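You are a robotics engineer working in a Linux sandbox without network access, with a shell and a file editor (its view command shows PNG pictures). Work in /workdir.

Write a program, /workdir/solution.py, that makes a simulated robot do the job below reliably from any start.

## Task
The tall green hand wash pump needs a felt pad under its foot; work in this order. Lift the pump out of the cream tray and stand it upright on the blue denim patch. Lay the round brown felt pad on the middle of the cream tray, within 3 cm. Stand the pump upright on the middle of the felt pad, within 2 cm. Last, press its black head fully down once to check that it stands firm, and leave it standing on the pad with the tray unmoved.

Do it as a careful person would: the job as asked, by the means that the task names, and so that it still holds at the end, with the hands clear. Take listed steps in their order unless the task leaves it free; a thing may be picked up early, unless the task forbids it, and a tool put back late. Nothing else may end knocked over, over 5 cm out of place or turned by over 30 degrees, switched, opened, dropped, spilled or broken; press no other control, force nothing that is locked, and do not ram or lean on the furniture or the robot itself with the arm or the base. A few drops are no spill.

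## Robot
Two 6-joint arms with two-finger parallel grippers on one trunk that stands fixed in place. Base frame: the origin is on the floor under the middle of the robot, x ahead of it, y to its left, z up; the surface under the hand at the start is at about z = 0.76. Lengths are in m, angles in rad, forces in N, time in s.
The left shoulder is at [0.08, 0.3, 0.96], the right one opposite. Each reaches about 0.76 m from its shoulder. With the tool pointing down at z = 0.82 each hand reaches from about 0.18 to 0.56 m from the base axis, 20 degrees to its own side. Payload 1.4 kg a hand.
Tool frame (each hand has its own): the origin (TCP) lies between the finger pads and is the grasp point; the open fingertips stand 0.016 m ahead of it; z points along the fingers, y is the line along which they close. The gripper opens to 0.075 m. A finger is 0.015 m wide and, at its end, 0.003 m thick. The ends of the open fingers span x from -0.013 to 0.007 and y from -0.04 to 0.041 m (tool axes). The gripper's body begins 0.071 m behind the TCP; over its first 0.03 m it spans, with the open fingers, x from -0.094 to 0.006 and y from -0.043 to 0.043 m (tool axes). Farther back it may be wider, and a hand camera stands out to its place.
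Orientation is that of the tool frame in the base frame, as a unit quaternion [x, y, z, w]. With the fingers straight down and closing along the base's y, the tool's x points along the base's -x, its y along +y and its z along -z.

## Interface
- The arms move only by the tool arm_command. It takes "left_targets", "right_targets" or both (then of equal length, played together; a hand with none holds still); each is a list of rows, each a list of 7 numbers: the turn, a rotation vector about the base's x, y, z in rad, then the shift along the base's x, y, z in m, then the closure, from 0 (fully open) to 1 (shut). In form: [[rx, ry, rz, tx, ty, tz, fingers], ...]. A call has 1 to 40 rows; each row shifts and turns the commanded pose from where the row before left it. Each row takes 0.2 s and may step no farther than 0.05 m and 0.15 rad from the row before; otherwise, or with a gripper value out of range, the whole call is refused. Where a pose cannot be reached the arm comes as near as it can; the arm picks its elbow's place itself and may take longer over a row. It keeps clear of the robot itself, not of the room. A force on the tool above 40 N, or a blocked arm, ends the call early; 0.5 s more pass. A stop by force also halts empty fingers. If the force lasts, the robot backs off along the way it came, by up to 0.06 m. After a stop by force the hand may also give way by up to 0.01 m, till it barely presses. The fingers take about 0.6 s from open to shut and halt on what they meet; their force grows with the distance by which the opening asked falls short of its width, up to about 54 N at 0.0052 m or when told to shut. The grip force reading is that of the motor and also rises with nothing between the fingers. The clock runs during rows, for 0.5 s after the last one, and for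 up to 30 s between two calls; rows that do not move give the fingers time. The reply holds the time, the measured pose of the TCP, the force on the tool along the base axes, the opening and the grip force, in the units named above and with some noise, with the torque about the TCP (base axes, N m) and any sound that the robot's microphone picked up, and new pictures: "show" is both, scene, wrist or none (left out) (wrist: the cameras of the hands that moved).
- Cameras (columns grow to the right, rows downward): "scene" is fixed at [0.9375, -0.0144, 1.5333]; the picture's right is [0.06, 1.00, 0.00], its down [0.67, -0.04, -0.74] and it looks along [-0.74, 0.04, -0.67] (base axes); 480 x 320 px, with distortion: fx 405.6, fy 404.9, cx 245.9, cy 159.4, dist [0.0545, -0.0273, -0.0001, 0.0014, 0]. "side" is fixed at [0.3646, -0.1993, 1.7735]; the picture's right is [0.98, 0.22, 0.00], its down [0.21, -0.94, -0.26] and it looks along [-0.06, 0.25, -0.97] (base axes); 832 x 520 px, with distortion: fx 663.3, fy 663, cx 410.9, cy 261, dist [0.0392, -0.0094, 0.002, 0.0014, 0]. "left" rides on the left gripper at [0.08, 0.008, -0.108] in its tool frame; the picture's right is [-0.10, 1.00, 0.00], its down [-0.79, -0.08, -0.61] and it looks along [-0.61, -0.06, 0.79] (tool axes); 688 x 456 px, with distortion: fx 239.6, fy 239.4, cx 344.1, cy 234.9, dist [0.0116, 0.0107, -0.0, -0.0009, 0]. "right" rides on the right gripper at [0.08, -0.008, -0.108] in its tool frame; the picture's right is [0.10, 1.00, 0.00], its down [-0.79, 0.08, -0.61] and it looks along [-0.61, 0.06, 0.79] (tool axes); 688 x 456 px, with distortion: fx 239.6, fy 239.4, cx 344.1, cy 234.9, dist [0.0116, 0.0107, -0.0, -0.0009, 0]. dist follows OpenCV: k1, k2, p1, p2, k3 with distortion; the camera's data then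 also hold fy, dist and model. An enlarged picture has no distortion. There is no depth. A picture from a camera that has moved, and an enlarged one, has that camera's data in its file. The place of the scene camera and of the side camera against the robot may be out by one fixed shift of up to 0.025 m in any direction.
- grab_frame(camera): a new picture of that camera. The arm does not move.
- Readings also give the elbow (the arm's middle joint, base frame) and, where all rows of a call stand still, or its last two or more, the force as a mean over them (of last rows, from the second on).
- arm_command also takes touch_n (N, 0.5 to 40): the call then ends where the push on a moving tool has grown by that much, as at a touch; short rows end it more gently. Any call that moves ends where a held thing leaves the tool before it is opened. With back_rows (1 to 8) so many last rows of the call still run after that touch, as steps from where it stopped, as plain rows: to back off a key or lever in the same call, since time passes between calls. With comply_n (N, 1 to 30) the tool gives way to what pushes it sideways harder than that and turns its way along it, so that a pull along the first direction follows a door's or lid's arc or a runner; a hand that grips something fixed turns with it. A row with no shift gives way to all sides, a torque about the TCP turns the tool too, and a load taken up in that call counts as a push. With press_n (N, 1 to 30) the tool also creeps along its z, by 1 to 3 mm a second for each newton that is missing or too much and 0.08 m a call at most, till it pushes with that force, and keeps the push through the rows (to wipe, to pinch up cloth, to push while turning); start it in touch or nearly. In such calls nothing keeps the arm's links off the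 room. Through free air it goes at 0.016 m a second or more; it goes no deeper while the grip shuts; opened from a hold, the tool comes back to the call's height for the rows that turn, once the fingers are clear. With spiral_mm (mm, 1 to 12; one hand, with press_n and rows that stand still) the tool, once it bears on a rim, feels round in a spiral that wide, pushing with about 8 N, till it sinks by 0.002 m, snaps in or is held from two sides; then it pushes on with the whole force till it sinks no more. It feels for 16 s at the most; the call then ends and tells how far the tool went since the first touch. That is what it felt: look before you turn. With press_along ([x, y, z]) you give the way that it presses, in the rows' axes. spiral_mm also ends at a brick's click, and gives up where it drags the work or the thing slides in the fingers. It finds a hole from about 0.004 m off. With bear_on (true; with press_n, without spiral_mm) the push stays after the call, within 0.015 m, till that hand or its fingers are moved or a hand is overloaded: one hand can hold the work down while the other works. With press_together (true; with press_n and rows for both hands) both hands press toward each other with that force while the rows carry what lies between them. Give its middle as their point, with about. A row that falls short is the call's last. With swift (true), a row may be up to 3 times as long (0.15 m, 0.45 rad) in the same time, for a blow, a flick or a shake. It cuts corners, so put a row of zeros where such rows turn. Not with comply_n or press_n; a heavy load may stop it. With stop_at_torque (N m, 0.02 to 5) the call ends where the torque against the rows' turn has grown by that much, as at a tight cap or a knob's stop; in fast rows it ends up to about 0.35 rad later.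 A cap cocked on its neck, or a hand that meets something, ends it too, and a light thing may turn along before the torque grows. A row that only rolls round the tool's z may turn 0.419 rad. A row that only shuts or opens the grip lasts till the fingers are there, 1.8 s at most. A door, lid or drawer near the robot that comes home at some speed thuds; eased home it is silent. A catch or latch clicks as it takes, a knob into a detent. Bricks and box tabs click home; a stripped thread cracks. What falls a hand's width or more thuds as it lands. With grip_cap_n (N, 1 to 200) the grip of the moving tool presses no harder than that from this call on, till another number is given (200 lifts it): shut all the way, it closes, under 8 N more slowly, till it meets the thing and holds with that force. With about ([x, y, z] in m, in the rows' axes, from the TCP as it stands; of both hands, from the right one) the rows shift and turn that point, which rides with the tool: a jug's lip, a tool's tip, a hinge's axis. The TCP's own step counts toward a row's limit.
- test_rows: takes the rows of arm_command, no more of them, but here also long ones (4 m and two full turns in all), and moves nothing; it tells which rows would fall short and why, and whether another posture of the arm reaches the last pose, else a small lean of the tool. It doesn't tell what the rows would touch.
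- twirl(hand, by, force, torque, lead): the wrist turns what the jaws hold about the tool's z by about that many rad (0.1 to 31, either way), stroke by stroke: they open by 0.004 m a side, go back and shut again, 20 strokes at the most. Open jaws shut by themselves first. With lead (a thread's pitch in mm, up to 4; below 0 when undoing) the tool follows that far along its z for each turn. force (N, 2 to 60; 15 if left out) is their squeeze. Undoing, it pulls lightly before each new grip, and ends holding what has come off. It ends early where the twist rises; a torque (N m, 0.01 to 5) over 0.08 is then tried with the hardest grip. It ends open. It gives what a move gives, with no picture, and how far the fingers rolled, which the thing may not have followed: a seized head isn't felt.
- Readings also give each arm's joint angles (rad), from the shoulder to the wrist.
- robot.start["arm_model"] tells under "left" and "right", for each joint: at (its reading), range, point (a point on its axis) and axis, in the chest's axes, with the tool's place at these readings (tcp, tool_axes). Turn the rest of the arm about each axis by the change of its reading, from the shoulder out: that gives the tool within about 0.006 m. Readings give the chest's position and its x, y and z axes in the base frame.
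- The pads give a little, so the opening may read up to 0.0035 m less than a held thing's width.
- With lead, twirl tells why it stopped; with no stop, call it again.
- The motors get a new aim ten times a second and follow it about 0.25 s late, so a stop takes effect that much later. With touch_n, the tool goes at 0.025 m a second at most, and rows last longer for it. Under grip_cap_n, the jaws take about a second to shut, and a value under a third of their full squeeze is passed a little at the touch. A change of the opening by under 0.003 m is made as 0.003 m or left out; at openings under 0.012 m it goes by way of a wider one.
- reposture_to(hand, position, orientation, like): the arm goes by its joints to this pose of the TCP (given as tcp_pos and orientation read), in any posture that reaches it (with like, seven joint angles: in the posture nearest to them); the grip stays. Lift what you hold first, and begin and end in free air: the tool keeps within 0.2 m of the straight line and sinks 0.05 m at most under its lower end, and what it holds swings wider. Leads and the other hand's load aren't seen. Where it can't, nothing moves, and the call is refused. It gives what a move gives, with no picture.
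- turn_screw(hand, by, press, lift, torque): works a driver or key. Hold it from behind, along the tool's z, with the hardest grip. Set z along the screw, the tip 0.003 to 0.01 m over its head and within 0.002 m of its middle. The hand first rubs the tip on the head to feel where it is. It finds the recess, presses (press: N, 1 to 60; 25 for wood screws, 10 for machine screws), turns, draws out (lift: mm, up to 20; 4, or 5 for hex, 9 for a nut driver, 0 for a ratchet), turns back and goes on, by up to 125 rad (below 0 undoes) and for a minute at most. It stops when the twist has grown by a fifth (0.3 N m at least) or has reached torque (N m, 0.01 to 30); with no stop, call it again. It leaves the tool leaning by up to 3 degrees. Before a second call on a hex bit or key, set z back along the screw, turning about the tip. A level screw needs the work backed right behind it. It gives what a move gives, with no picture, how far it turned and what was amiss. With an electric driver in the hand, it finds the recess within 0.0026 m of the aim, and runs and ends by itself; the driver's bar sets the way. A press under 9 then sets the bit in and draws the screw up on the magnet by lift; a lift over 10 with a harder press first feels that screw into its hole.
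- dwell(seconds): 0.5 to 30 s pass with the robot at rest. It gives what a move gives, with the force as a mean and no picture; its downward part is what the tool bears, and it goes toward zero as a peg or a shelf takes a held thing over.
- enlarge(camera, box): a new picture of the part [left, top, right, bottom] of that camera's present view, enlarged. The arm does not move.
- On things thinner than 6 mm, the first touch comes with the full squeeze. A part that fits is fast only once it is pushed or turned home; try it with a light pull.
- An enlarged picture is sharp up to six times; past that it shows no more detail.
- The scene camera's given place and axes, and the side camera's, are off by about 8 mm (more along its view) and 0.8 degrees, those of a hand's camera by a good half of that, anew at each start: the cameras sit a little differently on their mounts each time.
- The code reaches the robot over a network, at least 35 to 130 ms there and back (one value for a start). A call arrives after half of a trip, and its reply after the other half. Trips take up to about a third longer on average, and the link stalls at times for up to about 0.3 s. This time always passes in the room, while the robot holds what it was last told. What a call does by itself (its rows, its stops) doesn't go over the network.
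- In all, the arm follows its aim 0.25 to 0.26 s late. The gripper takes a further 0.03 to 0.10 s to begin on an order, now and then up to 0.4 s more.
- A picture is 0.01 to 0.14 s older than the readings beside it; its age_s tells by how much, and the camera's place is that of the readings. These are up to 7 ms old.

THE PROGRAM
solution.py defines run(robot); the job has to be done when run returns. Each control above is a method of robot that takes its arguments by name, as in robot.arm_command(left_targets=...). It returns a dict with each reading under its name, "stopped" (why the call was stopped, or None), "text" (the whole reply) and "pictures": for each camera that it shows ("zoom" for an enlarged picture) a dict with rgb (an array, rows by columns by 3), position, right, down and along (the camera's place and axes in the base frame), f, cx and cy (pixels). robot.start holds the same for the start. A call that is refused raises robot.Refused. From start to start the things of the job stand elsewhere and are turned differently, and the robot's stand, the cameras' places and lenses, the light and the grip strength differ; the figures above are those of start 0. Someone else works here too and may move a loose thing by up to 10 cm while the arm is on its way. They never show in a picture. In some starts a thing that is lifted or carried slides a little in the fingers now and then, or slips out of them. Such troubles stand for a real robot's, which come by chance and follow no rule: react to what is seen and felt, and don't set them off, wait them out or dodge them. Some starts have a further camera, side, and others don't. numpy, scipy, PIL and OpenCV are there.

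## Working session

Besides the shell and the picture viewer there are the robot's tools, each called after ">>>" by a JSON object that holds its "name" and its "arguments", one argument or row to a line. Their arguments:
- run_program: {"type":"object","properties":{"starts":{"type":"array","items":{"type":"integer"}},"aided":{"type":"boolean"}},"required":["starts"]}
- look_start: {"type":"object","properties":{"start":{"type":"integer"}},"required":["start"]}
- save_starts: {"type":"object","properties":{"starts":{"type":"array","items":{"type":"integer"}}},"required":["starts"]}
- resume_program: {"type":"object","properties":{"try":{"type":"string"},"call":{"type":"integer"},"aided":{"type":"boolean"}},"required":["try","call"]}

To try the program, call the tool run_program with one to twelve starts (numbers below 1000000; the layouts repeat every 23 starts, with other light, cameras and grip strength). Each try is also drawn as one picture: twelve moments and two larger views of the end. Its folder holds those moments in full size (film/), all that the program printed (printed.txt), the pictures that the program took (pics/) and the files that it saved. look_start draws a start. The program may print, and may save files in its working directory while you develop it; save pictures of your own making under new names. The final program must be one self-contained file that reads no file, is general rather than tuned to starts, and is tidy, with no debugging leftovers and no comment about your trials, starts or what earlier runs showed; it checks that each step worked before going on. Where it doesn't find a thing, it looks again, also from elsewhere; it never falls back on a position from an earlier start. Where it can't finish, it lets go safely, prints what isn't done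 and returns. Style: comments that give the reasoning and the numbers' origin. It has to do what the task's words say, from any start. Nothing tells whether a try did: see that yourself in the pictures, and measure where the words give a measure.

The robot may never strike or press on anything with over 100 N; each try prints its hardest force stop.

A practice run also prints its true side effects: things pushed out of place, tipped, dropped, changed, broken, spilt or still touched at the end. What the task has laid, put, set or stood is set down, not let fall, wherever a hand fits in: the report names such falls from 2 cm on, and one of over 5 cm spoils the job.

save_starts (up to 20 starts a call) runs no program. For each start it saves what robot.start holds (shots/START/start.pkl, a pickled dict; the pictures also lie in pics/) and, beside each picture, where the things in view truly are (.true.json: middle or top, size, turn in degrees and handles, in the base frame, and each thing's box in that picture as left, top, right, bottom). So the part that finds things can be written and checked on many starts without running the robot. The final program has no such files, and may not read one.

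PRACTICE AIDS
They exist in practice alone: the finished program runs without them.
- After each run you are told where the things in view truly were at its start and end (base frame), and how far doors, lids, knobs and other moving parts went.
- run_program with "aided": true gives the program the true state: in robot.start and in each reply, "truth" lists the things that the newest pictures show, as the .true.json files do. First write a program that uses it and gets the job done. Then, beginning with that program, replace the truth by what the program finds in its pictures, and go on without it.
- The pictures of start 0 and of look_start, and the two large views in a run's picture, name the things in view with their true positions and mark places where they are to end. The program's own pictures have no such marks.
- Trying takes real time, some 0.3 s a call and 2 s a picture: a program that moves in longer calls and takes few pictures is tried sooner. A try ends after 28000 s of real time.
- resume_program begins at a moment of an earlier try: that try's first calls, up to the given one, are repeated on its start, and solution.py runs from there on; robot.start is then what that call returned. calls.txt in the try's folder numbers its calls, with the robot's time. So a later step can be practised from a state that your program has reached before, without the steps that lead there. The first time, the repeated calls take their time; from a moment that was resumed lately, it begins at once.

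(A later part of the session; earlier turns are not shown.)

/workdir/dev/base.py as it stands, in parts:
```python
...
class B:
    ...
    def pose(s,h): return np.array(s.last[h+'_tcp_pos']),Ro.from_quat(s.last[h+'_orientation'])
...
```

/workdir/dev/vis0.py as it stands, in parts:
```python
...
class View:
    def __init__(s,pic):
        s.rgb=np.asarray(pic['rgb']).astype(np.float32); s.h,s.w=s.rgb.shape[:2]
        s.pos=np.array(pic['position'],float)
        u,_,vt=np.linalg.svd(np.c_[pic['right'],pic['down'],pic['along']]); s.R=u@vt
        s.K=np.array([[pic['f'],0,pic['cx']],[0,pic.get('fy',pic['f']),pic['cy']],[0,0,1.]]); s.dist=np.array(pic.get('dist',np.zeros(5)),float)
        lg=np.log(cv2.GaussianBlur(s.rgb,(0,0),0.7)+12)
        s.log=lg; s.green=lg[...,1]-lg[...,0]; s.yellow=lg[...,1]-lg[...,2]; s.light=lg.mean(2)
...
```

View /workdir/dev/m.png

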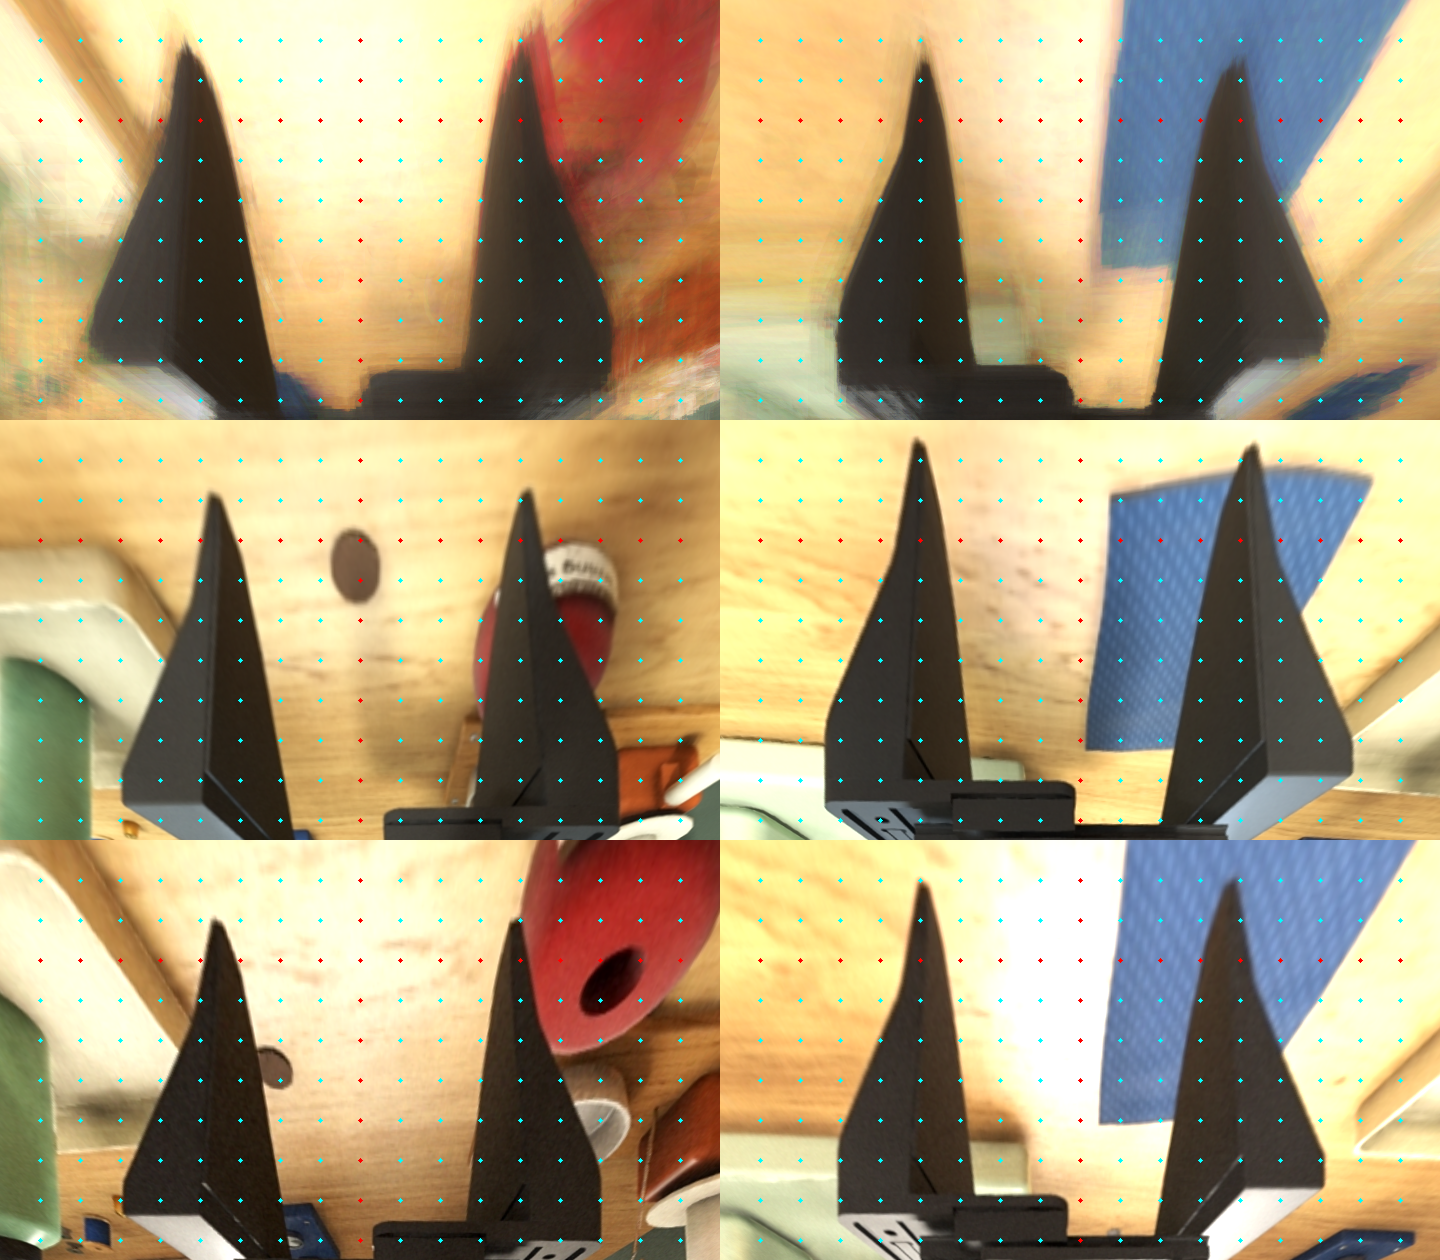

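```bash
mkdir -p /workdir/src; cd /workdir/src; cat > a_core.py <<'E'
import cv2
import numpy as np
from scipy.linalg import block_diag
from scipy.spatial.transform import Rotation

UP = np.array([0.0, 0.0, 1.0])
TABLE = 0.76

# Colour cues: weights on log(R, G, B).  They are only ever compared across an
# edge, which cancels exposure and colour cast.  The last number is the step
# that counts as a full edge, about half of what the thing shows against wood.
GREEN = np.array([-1.0, 1.5, -0.5, 0.15])
PALE = np.array([-1.0, 0.0, 1.0, 0.10])
LIGHT = np.array([0.33, 0.33, 0.33, 0.08])
DARK = np.array([-0.33, -0.33, -0.33, 0.25])


def unit(v):
    return v / (np.linalg.norm(v, axis=-1, keepdims=True) + 1e-12)


def turn(rotvec):
    return cv2.Rodrigues(np.asarray(rotvec, float))[0]


def turn_between(start, end):
    return Rotation.from_matrix(end @ start.T).as_rotvec()


def heading(angle):
    """Level unit vector(s) at this angle from the base's x."""
    return np.stack([np.cos(angle), np.sin(angle), np.zeros_like(angle)], -1)


def tool_axes(yaw, lean):
    """Fingers down, then leant toward the heading yaw; the jaws stay level."""
    return turn([0, 0, yaw]) @ turn([0, np.pi - lean, 0])


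class Chain:
    """An arm's kinematics, from the model that the robot gives at the start."""

    JOINTS = [0, 1, 3, 4, 5, 6]     # of the seven readings, the third never moves

    def __init__(self, start, side):
        model, chest = start["arm_model"][side], np.array([0, 0, 0.96])
        self.at = np.array(model["at"])[self.JOINTS]
        self.points = np.array(model["point"])[self.JOINTS] + chest
        self.axes = unit(np.array(model["axis"])[self.JOINTS])
        self.tcp = np.array(model["tcp"]) + chest
        self.tool = Rotation.from_matrix(np.array(model["tool_axes"]).T).as_matrix()

    def forward(self, joints):
        """TCP, tool axes and the Jacobian (shift rows, then turn rows)."""
        frame, origin, axes, points = np.eye(3), np.zeros(3), [], []
        for axis, point, angle in zip(self.axes, self.points, joints - self.at):
            axes.append(frame @ axis)
            points.append(frame @ point + origin)
            frame = frame @ turn(axis * angle)
            origin = points[-1] - frame @ point
        tcp = frame @ self.tcp + origin
        jacobian = np.vstack([np.cross(axes, tcp - np.array(points)).T, np.array(axes).T])
        return tcp, frame @ self.tool, jacobian

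    def inverse(self, pos, axes, joints):
        """Joint angles near the given ones that reach the pose."""
        for _ in range(40):
            tcp, tool, jacobian = self.forward(joints)
            miss = np.r_[pos - tcp, turn_between(tool, axes)]
            if np.abs(miss).max() < 1e-6:
                break
            step = np.linalg.solve(jacobian.T @ jacobian + 1e-5 * np.eye(6), jacobian.T @ miss)
            joints = joints + step * min(1.0, 0.3 / np.abs(step).max())
        return joints

    def shifted(self, joints, pos, axes, change):
        """Where a pose reached at these joint angles goes when they change."""
        pos0, axes0, _ = self.forward(joints)
        pos1, axes1, _ = self.forward(joints + change)
        return pos + pos1 - pos0, axes1 @ axes0.T @ axes
E
cat > c_vision.py <<'E'
class View:
    """A hand camera's picture, with the camera placed as well as is known."""

    def __init__(self, arm, picture):
        self.arm, self.joints, self.read, self.width = arm, arm.joints, arm.read, arm.width
        self.rgb = cv2.GaussianBlur(np.asarray(picture["rgb"], np.float32), (0, 0), 0.7) + 12
        self.focal = np.array([picture["f"], picture.get("fy", picture["f"])])
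        self.centre = np.array([picture["cx"], picture["cy"]])
        self.dist = np.array(picture.get("dist", np.zeros(5)), float)
        camera = Rotation.from_matrix(np.c_[picture["right"], picture["down"], picture["along"]])
        pos, axes = self.read
        self.mount = (np.array(picture["position"]) - pos) @ axes, axes.T @ camera.as_matrix()
        self.place(arm.offset)
        self.free = np.ones(self.rgb.shape[:2], np.float32)
        for part in Fingers.cover(self.width):
            corners = self.project(self.tcp + part @ self.tool.T)
            cv2.fillConvexPoly(self.free, cv2.convexHull(corners.clip(-9e3, 9e3).astype(np.int32)), 0)

    def place(self, offset):
        self.tcp, self.tool = self.arm.chain.shifted(self.joints, *self.read, offset)
        self.eye = self.tcp + self.tool @ (self.mount[0] + self.arm.mount_error)
        self.axes = self.tool @ self.mount[1]

    def project(self, points):
        seen = (points - self.eye) @ self.axes
        x, y = np.moveaxis(seen[..., :2] / np.maximum(seen[..., 2:], 1e-3), -1, 0)
        k1, k2, p1, p2, k3 = self.dist
        r2 = np.minimum(x * x + y * y, 4)       # 4 is past the picture's corners
        gain = 1 + r2 * (k1 + r2 * (k2 + r2 * k3))
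        return self.centre + self.focal * np.stack(
            [x * gain + 2 * p1 * x * y + p2 * (r2 + 2 * x * x),
             y * gain + 2 * p2 * x * y + p1 * (r2 + 2 * y * y)], -1)

    @staticmethod
    def sample(image, pixels):
        """Bilinear values at any array of pixels; zero outside the picture."""
        flat = pixels.reshape(-1, 2).astype(np.float32)
        grid = np.resize(flat, (len(flat) // 1024 + 1, 1024, 2))    # remap wants a 2-D grid
        values = cv2.remap(image, grid, None, cv2.INTER_LINEAR)
        return values.reshape(-1, *image.shape[2:])[:len(flat)].reshape(pixels.shape[:-1] + image.shape[2:])

    def shows(self, pixels):
        """Whether pixels are in the picture and not behind the camera's own gripper."""
        return self.sample(self.free, pixels) > 0.999

    def cue(self, points, cue):
        """A colour cue at points in the room, NaN where they can't be seen."""
        pixels = self.project(points)
        return np.where(self.shows(pixels), self.sample(np.log(self.rgb) @ cue[:3], pixels), np.nan)

    def edges(self, pixels, normals, cues, reach):
        """Look along outward normals for where the cue drops: offsets (px) and weights."""
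        steps = np.arange(-reach - 3, reach + 3.1, 0.5)
        line = pixels[:, None] + steps[:, None] * normals[:, None]
        beside = normals[:, None, ::-1] * [-1.5, 1.5]
        colour = sum(self.sample(self.rgb, line + k * beside) for k in (-1, 0, 1)) / 3 + 1e-3
        # Blur mixes pixel values, so the drop is taken on those, not on their
        # logarithm, which would shift the edge toward its darker side.
        inside = np.roll(colour, 5, 1)
        drop = ((np.roll(colour, 2, 1) - np.roll(colour, -2, 1)) / inside * cues[:, None, :3]).sum(2)
        step = (np.log(inside / np.roll(colour, -5, 1)) * cues[:, None, :3]).sum(2) / cues[:, 3:]
        peak = (drop >= np.roll(drop, 1, 1)) & (drop > np.roll(drop, -1, 1)) & (np.abs(steps) <= reach)
        strength = np.minimum(step, 2 * drop / cues[:, 3:]).clip(0, 3) * peak
        best = (strength * np.exp(-(steps / reach) ** 2)).argmax(1).clip(1, len(steps) - 2)
        row = np.arange(len(best))
        before, top, after = (drop[row, best + k] for k in (-1, 0, 1))
        offsets = steps[best] + 0.25 * (before - after) / np.minimum(before - 2 * top + after, -1e-9)
        return offsets.clip(-reach, reach), ((strength[row, best] - 0.3) / 0.7).clip(0, 1)


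class Thing:
    """A rigid thing of known shape.  pos is the middle of its underside."""

    RESTING = (0.05, 0.05, 0.0005, 0.002, 0.002, 0.2)   # slack (m, rad) of a thing on a level top
    LOOSE = (0.02, 0.02, 0.02, 0.2, 0.2, 0.2)           # and of one in the air

    def __init__(self, pos, axes=np.eye(3), slack=RESTING):
        self.pos, self.axes, self.slack = np.array(pos, float), axes, np.array(slack)
        self.support = 0.0      # share of the visible outline that lay on edges at the last fit
        self.points = 0         # and how many outline points that is

    def pieces(self, eye):
        """Curves of the outline as (points, outward directions, cue), all in the thing's axes."""
        raise NotImplementedError

    def outline(self, view):
        """Outline points in the room, their pixels, outward normals there and cues."""
        pieces = self.pieces((view.eye - self.pos) @ self.axes)
        points, along, outward = (np.vstack(part) @ self.axes.T for part in zip(*(
            (curve, unit(np.gradient(curve, axis=0)), np.broadcast_to(out, curve.shape))
            for curve, out, _ in pieces)))
        points += self.pos
        pixels = view.project(points)
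        normals = unit(view.project(points + 1e-4 * along) - pixels)[:, ::-1] * [-1, 1]
        normals *= np.sign(((view.project(points + 1e-4 * outward) - pixels) * normals).sum(1))[:, None]
        return points, pixels, normals, np.vstack([np.tile(cue, (len(curve), 1)) for curve, _, cue in pieces])

    def visible(self, view, points, pixels):
        return view.shows(pixels)


class Fingers(Thing):
    """The camera's own fingers, in the tool's axes."""

    # Corners (x, distance outside the gripping face, z) of the two edges that the camera sees.
    BACK = np.array([[0.004, 0.0030, 0.014], [0.004, 0.0070, -0.008], [0.004, 0.0235, -0.045]])
    FACE = np.array([[-0.006, 0.0, 0.016], [-0.014, 0.0, 0.008], [-0.050, 0.0, -0.050]])

    def __init__(self, view):
        super().__init__(view.tcp, view.tool, (0.004, 0.004, 0.004, 0.007, 0.007, 0.007))
        self.width = view.width

    def pieces(self, eye):
        return [((np.linspace(a, b, 12)[1:-1] + [0, self.width / 2, 0]) * [1, side, 1], [0, side * out, 0], DARK)
                for side in (1, -1) for edge, out in ((self.BACK, 1), (self.FACE, -1))
                for a, b in zip(edge, edge[1:])]

    def visible(self, view, points, pixels):
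        return np.ones(len(points), bool)

    @classmethod
    def cover(cls, width):
        """Point sets whose hulls hide the room: each finger with a 2 mm margin, and the body."""
        finger = np.vstack([cls.BACK + [0.002, 0.002, 0.004], cls.FACE - [0, 0.002, 0],
                            [[0.004, 0.028, -0.07], [-0.07, -0.002, -0.075]]]) + [0, width / 2, 0]
        body = [[x, y, z] for x, z in ((0.004, -0.058), (0.004, -0.14)) for y in (-0.066, 0.066)]
        return finger, finger * [1, -1, 1], np.array(body)


class Pump(Thing):
    """Green bottle with a cone at the top, then black collar, stem and head."""

    RADIUS, SHOULDER, NECK_RADIUS, NECK, TOP = 0.0235, 0.126, 0.013, 0.139, 0.182

    def pieces(self, eye):
        toward, distance = np.arctan2(eye[1], eye[0]), np.hypot(eye[0], eye[1])
        slope = (self.NECK_RADIUS - self.RADIUS) / (self.NECK - self.SHOULDER)
        pieces = []
        for low, high, widening, count in ((0.002, self.SHOULDER, 0, 26), (self.SHOULDER, self.NECK, slope, 6)):
            height = np.linspace(low, high, count)[1:-1, None]
            radius = self.RADIUS + widening * (height - self.SHOULDER)
            # Sight lines graze a cone this far round from the side facing the eye.
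            graze = (self.RADIUS + widening * (eye[2] - self.SHOULDER)) / distance
            if abs(graze) < 0.9:
                for out in heading(toward + np.arccos(graze) * np.array([1, -1])):
                    pieces.append((radius * out + height * UP, out, GREEN))
        near = heading(toward + np.linspace(-1.1, 1.1, 12))
        pieces.append((self.RADIUS * near, -UP, GREEN))
        pieces.append((self.NECK_RADIUS * near[2:-2] + self.NECK * UP, UP, -DARK * [1, 1, 1, -1]))
        return pieces


class Tray(Thing):
    """Open box with rounded corners; its long sides run along its own y."""

    HALF, HEIGHT, WALL, CORNER, FLOOR = np.array([0.07, 0.12]), 0.035, 0.003, 0.016, 0.004

    def pieces(self, eye):
        pieces = []
        for k, out in enumerate(heading(np.arange(4) * np.pi / 2)):
            depth, length = self.HALF[k % 2], self.HALF[1 - k % 2] - self.CORNER
            foot = depth * out + np.linspace(-length, length, int(length / 0.005))[:, None] * np.cross(UP, out)
            rim = foot + self.HEIGHT * UP
            # The rim is lighter than the wall seen below it, and the whole tray paler than wood.
            if eye @ out > depth:
                pieces += [(foot, out, PALE), (rim, out, LIGHT)]
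            else:
                pieces += [(rim, out, PALE), (rim - self.WALL * out, -out, LIGHT)]
        return pieces


class Pad(Thing):
    """Flat brown disc."""

    RADIUS, HEIGHT = 0.014, 0.004

    def pieces(self, eye):
        # The outline is the lower edge on the near side and the upper edge on the far side.
        near = heading(np.arctan2(eye[1], eye[0]) + np.linspace(-1.45, 1.45, 16))
        return [(self.RADIUS * near, near, DARK), (self.HEIGHT * UP - self.RADIUS * near, -near, DARK)]


def fit(view, things, calibrate=False, reaches=(10, 7, 5, 3, 2, 2)):
    """Move the things' outlines onto the picture's edges, within their slack.

    With calibrate, the arm's joint offsets move too: things known to rest
    level on the table tell the camera's true tilt and height.  Returns the
    offsets and their covariance, for the caller to keep if the fit was good.
    """
    arm, origins = view.arm, [(thing.pos, thing.axes) for thing in things]
    prior = block_diag(np.linalg.inv(arm.doubt_at(view.joints)) if calibrate else 1e12 * np.eye(6),
                       *(np.diag(thing.slack ** -2.0) for thing in things))
    change, found = np.zeros(len(prior)), [None] * len(things)
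    for reach in reaches:
        for search in (True, False, False):
            jacobian = arm.chain.forward(view.joints + arm.offset + change[:6])[2]
            normal, pull = prior.copy(), -prior @ change
            for i, thing in enumerate(things):
                points, pixels, normals, cues = thing.outline(view)
                if search or len(points) != len(found[i][0]):
                    offsets, weights = view.edges(pixels, normals, cues, reach)
                    edges = pixels + offsets[:, None] * normals
                    shown = thing.visible(view, points, pixels)
                    found[i] = edges, weights * shown * thing.visible(view, points, edges), shown
                edges, weights, shown = found[i]
                miss = ((edges - pixels) * normals).sum(1)
                slope = np.stack([((view.project(points + 1e-4 * e) - pixels) * normals).sum(1)
                                  for e in np.eye(3)], 1) / 1e-4
                rows = np.zeros((len(points), len(prior)))
                rows[:, :6] = -np.c_[slope, np.cross(points - view.tcp, slope)] @ jacobian
                rows[:, 6 * i + 6:6 * i + 12] = np.c_[slope, np.cross(points - thing.pos, slope)]
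                # Cauchy weights drop edges that belong to something else.
                trust = weights / (1 + (miss / (0.3 * reach)) ** 2)
                normal += rows.T @ (rows * trust[:, None])
                pull += rows.T @ (trust * miss)
                thing.points = int(((weights > 0) & (np.abs(miss) < 1.2)).sum())
                thing.support = thing.points / max(shown.sum(), 1)
                thing.dbg = pixels, edges, weights, miss, shown, cues
            change += np.linalg.solve(normal, pull)
            view.place(arm.offset + change[:6])
            for thing, (pos, axes), moved in zip(things, origins, change[6:].reshape(-1, 6)):
                thing.pos, thing.axes = pos + moved[:3], turn(moved[3:]) @ axes
    return arm.offset + change[:6], np.linalg.inv(normal)[:6, :6]
E
cat > /workdir/dev/off.py <<'E'
"""offline helpers"""
import pickle,sys,glob,os
G={}
for f in ('a_core','c_vision'): exec(compile(open(f'/workdir/src/{f}.py').read(),f,'exec'),globals())
np.set_printoptions(precision=2,suppress=True,linewidth=200)
class FArm:
    def __init__(s,start,side):
        s.side=side;s.chain=Chain(start,side);s.offset=np.zeros(6);s.mount_error=np.zeros(3)
        s.doubt=np.diag(np.radians([1,1,1,3,3,3])**2);s.at=None;s.set(start)
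    def set(s,r):
        h=s.side;s.joints=np.array(r[h+'_joint angles'])[Chain.JOINTS];s.read=np.array(r[h+'_tcp_pos']),Rotation.from_quat(r[h+'_orientation']).as_matrix();s.width=r[h+'_width']
    def doubt_at(s,q):
        d=0 if s.at is None else np.abs(q-s.at).max()
        return s.doubt+np.eye(6)*(0.001**2+(0.01*min(d,1))**2)
def draw(view,things,sc=2,box=None):
    im=np.clip(view.rgb-12,0,255).astype(np.uint8)[...,::-1].copy()
    im[view.free<.5,0]=np.maximum(im[view.free<.5,0],90)
    im=cv2.resize(im,None,fx=sc,fy=sc,interpolation=cv2.INTER_CUBIC)
    T=lambda a:tuple(np.clip((a+.5)*sc-.5,-99,9999).round().astype(int).tolist())
    for t in things:
        if not hasattr(t,'dbg'): continue
        px,ed,w,miss,sh,_=t.dbg
        for a,b,ww,m,s in zip(px,ed,w,miss,sh):
            if not s: continue
            cv2.circle(im,T(a),1,(255,0,0) if ww>0 and abs(m)<1.2 else (0,0,255),-1)
            if ww>0 and abs(m)>=1.2: cv2.circle(im,T(b),1,(0,255,255),-1)
    if box: im=im[box[1]*sc:box[3]*sc,box[0]*sc:box[2]*sc]
    return im
def montage(ims,cols,name='/workdir/dev/m.png'):
    H=max(i.shape[0] for i in ims);W=max(i.shape[1] for i in ims);rows=(len(ims)+cols-1)//cols
    M=np.zeros((rows*H,cols*W,3),np.uint8)
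    for k,i in enumerate(ims): M[k//cols*H:k//cols*H+i.shape[0],k%cols*W:k%cols*W+i.shape[1]]=i
    cv2.imwrite(name,M)
E
cd /workdir/dev; cat > fing2.py <<'E'
from off import *
sts=[pickle.load(open(f'../shots/{s}/start.pkl','rb')) for s in range(40)]
views=[View(FArm(st,h),st['pictures'][h]) for st in sts for h in('left','right')]
for it in range(5):
    D=[];A=np.zeros((12,12));b=np.zeros(12);ims=[];fs=[]
    for v in views:
        f=Fingers(v);fit(v,[f],reaches=(16,12,8,5,3,2,2));D.append(np.r_[(f.pos-v.tcp)@v.tool*1000,np.degrees(turn_between(v.tool,f.axes)@v.tool),f.support]);fs.append(f)
        px,ed,w,miss,sh,_=f.dbg;_,p0,n0,_=f.outline(v);rows=[]
        for arr,ax in((Fingers.BACK,1),(Fingers.FACE,0)):
            for i in range(3):
                for a in (ax,2):
                    arr[i,a]+=1e-4;rows.append(((f.outline(v)[1]-p0)*n0).sum(1)/1e-4);arr[i,a]-=1e-4
        R=np.array(rows).T;t=w/(1+miss**2);A+=R.T@(R*t[:,None]);b+=R.T@(t*miss)
    D=np.array(D);print('mean',D.mean(0),'sd',D.std(0),'minsup',np.sort(D[:,6])[:5], 'L',D[::2,:3].mean(0),'R',D[1::2,:3].mean(0))
    P=np.diag([1e6,1e12,1e6,1e7,1e6,1e12]*2);x=np.linalg.solve(A+P,b).reshape(2,3,2)
    Fingers.BACK[:,[1,2]]+=x[0];Fingers.FACE[:,[0,2]]+=x[1]
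    m=D[:,:3].mean(0)/1000;m[1]=0
    if it<4: Fingers.BACK+=m;Fingers.FACE+=m
    print((Fingers.BACK*1000).round(1).tolist(),(Fingers.FACE*1000).round(1).tolist())
k=list(np.argsort(D[:,6])[:4])+[0,1]
montage([draw(views[i],[fs[i]],2,(160,170,540,340)) for i in k],2)
E
time python3 fing2.py
```

```text
mean [ 2.04 -0.91 -0.49  0.03  0.66 -0.01  0.93] sd [4.53 2.37 4.32 0.17 0.08 0.1  0.04] minsup [0.84 0.85 0.85 0.85 0.85] L [ 3.42 -1.26 -1.99] R [ 0.67 -0.55  1.02]
[[6.0, 3.3, 13.5], [6.0, 7.5, -9.5], [6.0, 23.0, -45.5]] [[-3.9, 0.0, 15.5], [-12.6, 0.0, 7.0], [-49.8, 0.0, -50.5]]
mean [-0.06 -0.9  -0.11  0.03  0.4  -0.01  0.96] sd [4.54 2.39 4.34 0.22 0.12 0.11 0.02] minsup [0.88 0.89 0.91 0.93 0.93] L [ 1.31 -1.28 -1.62] R [-1.43 -0.52  1.39]
[[6.0, 3.5, 13.4], [6.0, 7.7, -10.0], [6.0, 22.9, -45.6]] [[-4.0, 0.0, 15.4], [-12.9, 0.0, 6.4], [-51.0, 0.0, -50.6]]
mean [-0.04 -0.9  -0.05  0.03  0.24 -0.01  0.96] sd [4.53 2.39 4.35 0.23 0.14 0.12 0.02] minsup [0.86 0.91 0.91 0.94 0.94] L [ 1.32 -1.29 -1.55] R [-1.41 -0.51  1.45]
[[5.9, 3.5, 13.4], [5.9, 7.8, -10.2], [5.9, 22.8, -45.6]] [[-4.1, 0.0, 15.4], [-13.1, 0.0, 6.1], [-51.7, 0.0, -50.6]]
mean [-0.02 -0.9  -0.02  0.03  0.15 -0.01  0.96] sd [4.53 2.39 4.34 0.23 0.14 0.12 0.02] minsup [0.86 0.93 0.93 0.94 0.94] L [ 1.34 -1.29 -1.53] R [-1.39 -0.51  1.48]
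[[5.9, 3.6, 13.3], [5.9, 7.8, -10.3], [5.9, 22.7, -45.7]] [[-4.2, 0.0, 15.3], [-13.3, 0.0, 5.8], [-52.1, 0.0, -50.7]]
mean [-0.01 -0.9  -0.02  0.03  0.09 -0.01  0.95] sd [4.53 2.39 4.34 0.23 0.15 0.11 0.02] minsup [0.86 0.93 0.93 0.93 0.93] L [ 1.35 -1.29 -1.52] R [-1.37 -0.51  1.48]
[[5.9, 3.6, 13.3], [5.9, 7.8, -10.3], [5.9, 22.7, -45.7]] [[-4.2, 0.0, 15.3], [-13.4, 0.0, 5.6], [-52.2, 0.0, -50.7]]
real	0m19.342s
user	0m17.255s
sys	0m1.108s
```

View /workdir/dev/m.png

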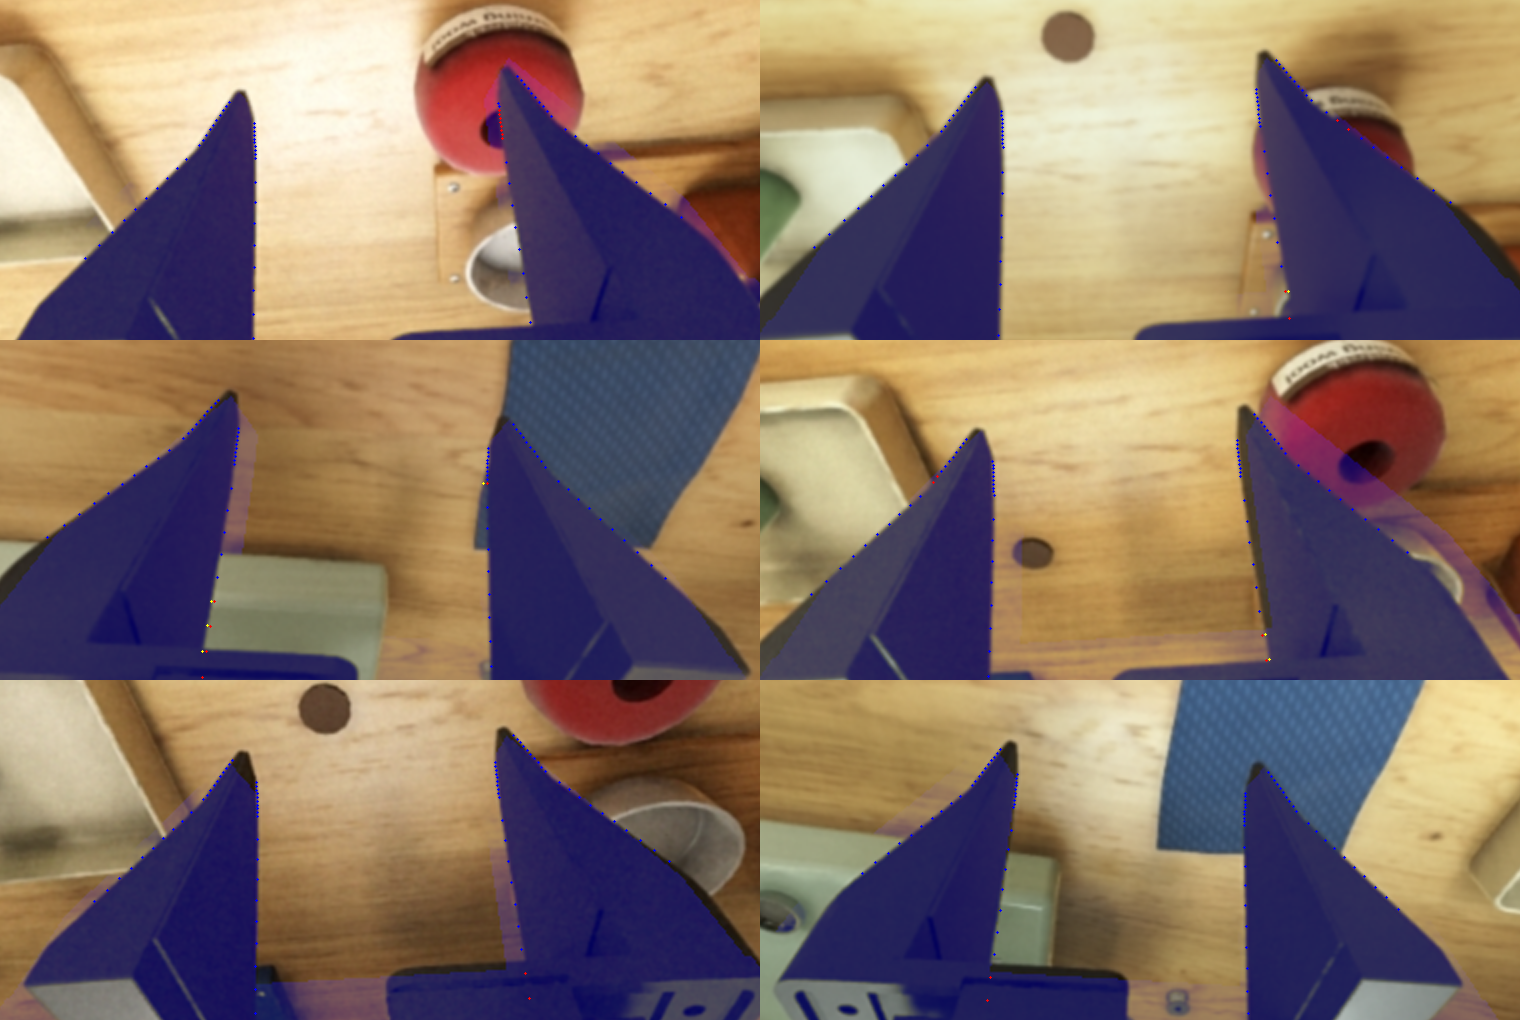

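```bash
cd /workdir/src; python3 - <<'E'
s=open('c_vision.py').read()
s=s.replace("BACK = np.array([[0.004, 0.0030, 0.014], [0.004, 0.0070, -0.008], [0.004, 0.0235, -0.045]])","BACK = np.array([[0.006, 0.0036, 0.0133], [0.006, 0.0078, -0.0103], [0.006, 0.0227, -0.0457]])")
s=s.replace("FACE = np.array([[-0.006, 0.0, 0.016], [-0.014, 0.0, 0.008], [-0.050, 0.0, -0.050]])","FACE = np.array([[-0.0042, 0.0, 0.0153], [-0.0134, 0.0, 0.0056], [-0.0522, 0.0, -0.0507]])")
s=s.replace("""        finger = np.vstack([cls.BACK + [0.002, 0.002, 0.004], cls.FACE - [0, 0.002, 0],
                            [[0.004, 0.028, -0.07], [-0.07, -0.002, -0.075]]]) + [0, width / 2, 0]
        body = [[x, y, z] for x, z in ((0.004, -0.058), (0.004, -0.14)) for y in (-0.066, 0.066)]""","""        finger = np.vstack([cls.BACK + [0, 0.002, 0.005], cls.FACE - [0, 0.002, 0],
                            [[0.006, -0.002, 0.018], [0.006, 0.029, -0.055], [-0.07, -0.002, -0.075]]])
        finger += [0, width / 2, 0]
        body = [[0.006, y, z] for z in (-0.058, -0.14) for y in (-0.05, 0.05)]""")
s=s.replace("""        self.focal =""","""        self.log = np.log(self.rgb)
        self.focal =""")
s=s.replace("self.sample(np.log(self.rgb) @ cue[:3], pixels), np.nan)","self.sample(self.log, pixels) @ cue[:3], np.nan)")
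s+='''

def table_grid(low, high, step):
    xs, ys = (np.arange(a, b + 1e-6, step) for a, b in zip(low, high))
    return np.stack(np.meshgrid(xs, ys, [0.0], indexing="ij"), -1)[:, :, 0]


def search(view, thing, low, high, count=3):
    """The few places between the corners low and high where the thing's outline shows best."""
    shifts = table_grid([-0.018] * 2, [0.018] * 2, 0.004).reshape(-1, 3)
    probe, scored = copy.copy(thing), []
    for tile in table_grid(np.add(low, 0.02), np.add(high, 0.019), 0.04).reshape(-1, 3):
        probe.pos = tile + thing.pos[2] * UP
        points, pixels, normals, cues = probe.outline(view)
        used = np.flatnonzero((cues == thing.CUE).all(1))[::2]
        if view.shows(pixels[used]).mean() < 0.3:
            continue
        pixels = view.project(points[used] + shifts[:, None])
        margin = thing.MARGIN * view.focal[0] / np.linalg.norm(probe.pos - view.eye) * normals[used]
        step = (view.sample(view.log, pixels - margin) - view.sample(view.log, pixels + margin)) @ thing.CUE[:3]
        score = (step / thing.CUE[3] / 2).clip(-1, 1) * view.shows(pixels - margin) * view.shows(pixels + margin)
        score = score.mean(1)
        scored.append((score.max(), probe.pos + shifts[score > score.max() - 0.02].mean(0)))
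    places = []
    for score, pos in sorted(scored, key=lambda item: -item[0]):
        if score > 0.2 and all(np.linalg.norm(pos - other) > 0.02 for other in places):
            places.append(pos)
    return places[:count]
'''
s=s.replace('''0.126, 0.013, 0.139, 0.182
''','''0.126, 0.013, 0.139, 0.182
    CUE, MARGIN = GREEN, 0.008
''').replace('''0.003, 0.016, 0.004
''','''0.003, 0.016, 0.004
    CUE, MARGIN = PALE, 0.008
''').replace('''0.014, 0.004
''','''0.014, 0.004
    CUE, MARGIN = DARK, 0.004
''')
open('c_vision.py','w').write(s)
s=open('a_core.py').read().replace("import cv2\n","import copy\n\nimport cv2\n");open('a_core.py','w').write(s)
E
cd ../dev; cat > t1.py <<'E'
from off import *
import time
ims=[]
for d in sys.argv[1:]:
    log=pickle.load(open(d+'/log.pkl','rb'));st=log[0][2];th={t['name']:t for t in st['truth']}
    P=np.r_[th['hand wash pump']['centre'][:2],.764];pd=np.r_[th['felt pad']['centre'][:2],.76]
    print(d)
    for h,idx in(('right',(5,6,7,12,21,22)),('left',(13,14,4,23,24))):
        a=FArm(st,h);v=View(a,st['pictures'][h]);f=Fingers(v);fit(v,[f],reaches=(16,12,8,5,3,2,2));a.mount_error=-(f.pos-v.tcp)@v.tool
        for i in idx:
            r=log[i][2];a.set(r);v=View(a,r['pictures'][h]);t0=time.time()
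            pump=Pump(P);c=search(v,pump,P[:2]-.15,P[:2]+.15);t1=time.time()-t0
            tcp0,R0=v.tcp,v.tool;ths=[]
            if c:
                pump.pos=c[0];o,D=fit(v,[pump],True);ths=[pump]
            tray=Tray([*pump.pos[:2],.76]);c2=search(v,tray,pump.pos[:2]-.06,pump.pos[:2]+.06)
            if c2: tray.pos=c2[0];ths.append(tray)
            if h=='left':
                pad=Pad(pd);c3=search(v,pad,pd[:2]-.1,pd[:2]+.1)
                if c3: pad.pos=c3[0];ths.append(pad)
            if not ths: print(i,'none');continue
            old=a.offset;a.offset=o if c else old;dd=a.doubt_at(a.joints)
            o,D=fit(v,ths,True)
            a.offset,a.doubt,a.at=o,D,a.joints
            print(i,h[0],'n',len(c),'%.2fs'%t1,'dz %5.1f'%((v.tcp-tcp0)[2]*1000),'dtilt',np.degrees(turn_between(R0,v.tool))[:2],'off',np.degrees(o).round(1),' '.join('%s %.2f/%d %s'%(type(t).__name__,t.support,t.points,((t.pos-(pd if isinstance(t,Pad) else P))[:2]*1000).round(1)) for t in ths))
            ims.append(draw(v,ths,2,(190,0,500,280)))
montage(ims[:12],3)
E
python3 t1.py ../runs/004_start{0,22,8}
```

```text
../runs/004_start0
5 r n 3 0.07s dz   3.5 dtilt [-3.33 -2.17] off [ 0.1 -0.3 -0.2  1.2  3.8 -1. ] Pump 0.95/72 [17.3  1.9] Tray 0.44/46 [18.8  3.3]
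6 r n 3 0.06s dz  -8.9 dtilt [-0.06  0.66] off [ 0.1  0.1  1.2 -0.1  3.9 -0.1] Pump 0.91/69 [14.4 -0.4] Tray 0.47/55 [13.9  9.2]
7 r n 3 0.07s dz  -1.2 dtilt [-1.11 -0.48] off [ 0.   0.2  1.2  0.1  3.5 -1.7] Pump 0.78/59 [10.7  1.2] Tray 0.43/51 [12.5 21.9]
12 r n 3 0.07s dz  -1.0 dtilt [-0.52  0.2 ] off [ 0.1  0.2  1.1  0.8  3.5 -1.9] Pump 0.76/58 [ 5.2 -2. ] Tray 0.42/48 [ 6.2 13.3]
21 r n 3 0.06s dz   2.3 dtilt [-0.42 -0.8 ] off [ 0.2 -0.2  1.2  0.3  3.8 -2.5] Pump 0.71/54 [10.7 -9.5] Tray 0.45/44 [ 12.8 -13. ]
22 r n 3 0.05s dz  -0.0 dtilt [-0.17 -0.08] off [ 0.2 -0.1  1.2  0.1  3.9 -2.6] Pump 0.78/45 [  5.1 -11.1] Tray 0.40/25 [ 5.1 -2. ]
13 l n 3 0.06s dz   4.6 dtilt [-0.45 -2.42] off [ 0.  -0.5 -0.5 -1.3  0.9 -0.2] Pump 0.92/70 [22.6 -8.3] Tray 0.43/44 [ 23.5 -10.4] Pad 1.00/32 [13.4 -1.4]
14 l n 3 0.07s dz  -9.5 dtilt [1.67 0.22] off [-0.1 -0.2  0.9 -1.4  0.8 -2.6] Pump 0.85/53 [6.9 0.6] Tray 0.42/48 [ 8.2 30.4] Pad 0.19/6 [ 23.9 -94.1]
4 l n 3 0.06s dz   0.6 dtilt [0.1  0.97] off [-0.1 -0.3  1.  -0.5  0.5 -3. ] Pump 0.34/23 [-115.1   93.6] Tray 0.24/25 [-65.2  36.3] Pad 1.00/32 [-3.   4.4]
23 l n 3 0.07s dz   9.0 dtilt [-1.69 -1.36] off [-0.3 -1.3  0.5 -0.4 -1.  -2.5] Pump 0.67/44 [  4.6 -10.8] Tray 0.53/45 [ 10.  -28.7] Pad 1.00/32 [ 5.8 -0.7]
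24 l n 3 0.05s dz  -1.4 dtilt [0.01 0.03] off [-0.3 -0.9  0.2 -0.6 -1.  -2.6] Pump 0.81/39 [  6.1 -12.3] Tray 0.48/35 [ 13.8 -40.5] Pad 1.00/32 [ 7.1 -0.5]
../runs/004_start22
5 r n 3 0.06s dz  10.6 dtilt [ 2.29 -2.72] off [-0.1 -1.1 -0.8 -1.6 -0.3  0.3] Pump 0.88/67 [38.9 38.9] Tray 0.42/49 [46.8 26.6]
6 r n 3 0.07s dz -21.3 dtilt [-1.67  2.67] off [-0.   0.2  1.4 -2.  -0.2  0.6] Pump 0.93/71 [12.2 16. ] Tray 0.37/44 [35.2 19.9]
7 r n 3 0.06s dz  -3.1 dtilt [0.08 0.97] off [ 0.   0.3  1.5 -1.5  0.   1.4] Pump 0.74/56 [ 9.2 11.9] Tray 0.44/51 [ 7.5 20.5]
12 r n 3 0.07s dz  -3.9 dtilt [-0.38  0.5 ] off [ 0.   1.1  1.1 -1.2  0.   1.4] Pump 0.79/60 [1.3 7.5] Tray 0.47/57 [52.5  8.1]
21 r n 3 0.05s dz  -0.1 dtilt [0.39 0.18] off [-0.   1.2  0.9 -0.9 -0.2  1.8] Pump 0.62/47 [5.8 4.8] Tray 0.47/36 [4.2 9. ]
22 r n 0 0.05s dz  -0.6 dtilt [-0.07  0.12] off [-0.   1.3  0.8 -0.9 -0.1  1.7] Tray 0.70/28 [-10.2   5.7]
13 l n 3 0.06s dz   6.2 dtilt [-2.32 -3.69] off [-0.  -0.6 -0.4 -3.3  0.3  0.2] Pump 0.89/68 [ 42.2 -33.2] Tray 0.34/38 [49.9 22.6] Pad 1.00/32 [ 41.8 -21. ]
14 l n 3 0.07s dz -20.1 dtilt [2.72 2.86] off [ 0.   0.7  1.1 -2.1  0.7 -0.5] Pump 0.83/50 [ 7.1 -4.5] Tray 0.36/43 [ 36.1 -18.9] Pad 1.00/32 [ 5.9 -1.9]
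4 l n 3 0.18s dz   0.3 dtilt [-0.14  0.68] off [-0.   0.6  1.1 -1.5  0.4 -0.9] Pump 0.37/28 [-146.1 -128.8] Tray 0.43/52 [ -94.7 -193.1] Pad 1.00/32 [-3.3 -0.1]
23 l n 3 0.05s dz  13.2 dtilt [-0.34  0.47] off [ 0.1 -1.5  1.9  0.3  0.4  0.5] Pump 0.79/31 [-3.2 -8.9] Tray 0.78/46 [ -1.5 -24.8] Pad 1.00/32 [-4.3 -2.3]
24 l n 0 0.05s dz  -1.0 dtilt [0.07 0.12] off [ 0.  -1.4  1.9  0.3  0.4  0.4] Tray 0.82/46 [ -2.3 -33.8] Pad 1.00/32 [-5.1 -2.1]
../runs/004_start8
5 r n 3 0.06s dz   4.0 dtilt [ 4.86 -3.01] off [-0.1 -0.3 -0.3 -4.8 -1.8  0.4] Pump 0.99/75 [30.1 26.3] Tray 0.43/47 [32.3 28.7]
6 r n 3 0.09s dz -10.3 dtilt [-0.12  0.93] off [-0.1  0.5  0.7 -5.9 -1.6  1.4] Pump 0.87/66 [24.  20.2] Tray 0.46/55 [23.3 28.2]
7 r n 3 0.07s dz  -5.7 dtilt [-0.88  0.05] off [-0.1  1.   1.  -6.1 -2.   0.6] Pump 0.80/61 [13.1 13.9] Tray 0.41/39 [11.9 22.1]
12 r n 3 0.07s dz   1.0 dtilt [ 0.06 -0.08] off [-0.   0.8  1.1 -6.1 -2.   0.5] Pump 0.82/62 [12.7 11.8] Tray 0.39/36 [11.3 20.5]
21 r n 3 0.06s dz   1.1 dtilt [ 0.02 -0.03] off [-0.   0.9  0.8 -5.9 -2.   0.5] Pump 0.75/57 [21.1 13.5] Tray 0.42/45 [22.9 17. ]
22 r n 3 0.06s dz  -0.7 dtilt [0.09 0.42] off [-0.   0.9  0.7 -5.4 -2.2  0.7] Pump 0.67/51 [15.2  9.1] Tray 0.41/28 [12.7 13.7]
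13 l n 3 0.06s dz   5.3 dtilt [1.09 0.89] off [ 0.  -0.5 -0.4  2.2  0.6 -0.2] Pump 0.89/68 [ 10.7 -16.1] Tray 0.47/43 [15.2 -9.6] Pad 1.00/32 [ 8.3 -7. ]
14 l n 3 0.07s dz -13.4 dtilt [1.06 1.85] off [-0.1  0.1  1.4  2.   0.6 -0.8] Pump 0.85/51 [-10.5  -1.7] Tray 0.38/43 [-8.3 38.1] Pad 0.56/18 [ 112.8 -107. ]
4 l n 3 0.07s dz   9.2 dtilt [-0.27 -0.3 ] off [-0.1 -1.3  1.1  3.4  0.5 -1.1] Pump 0.71/54 [-15.8  -5.3] Tray 0.60/61 [-17.   -2.5] Pad 1.00/32 [-12.6   0.7]
23 l n 3 0.07s dz  -5.2 dtilt [-0.87  1.06] off [-0.1 -0.8  1.5  3.5 -0.3 -0.5] Pump 0.87/61 [-21.1  -4. ] Tray 0.44/39 [-22.1 -18.9] Pad 1.00/32 [-20.3   0.6]
24 l n 3 0.06s dz   2.0 dtilt [ 0.09 -0.16] off [-0.1 -1.4  1.9  3.6 -0.2 -0.6] Pump 0.90/45 [-21.9  -6.7] Tray 0.49/33 [-22.6 -29.6] Pad 1.00/32 [-20.7   0.3]
```

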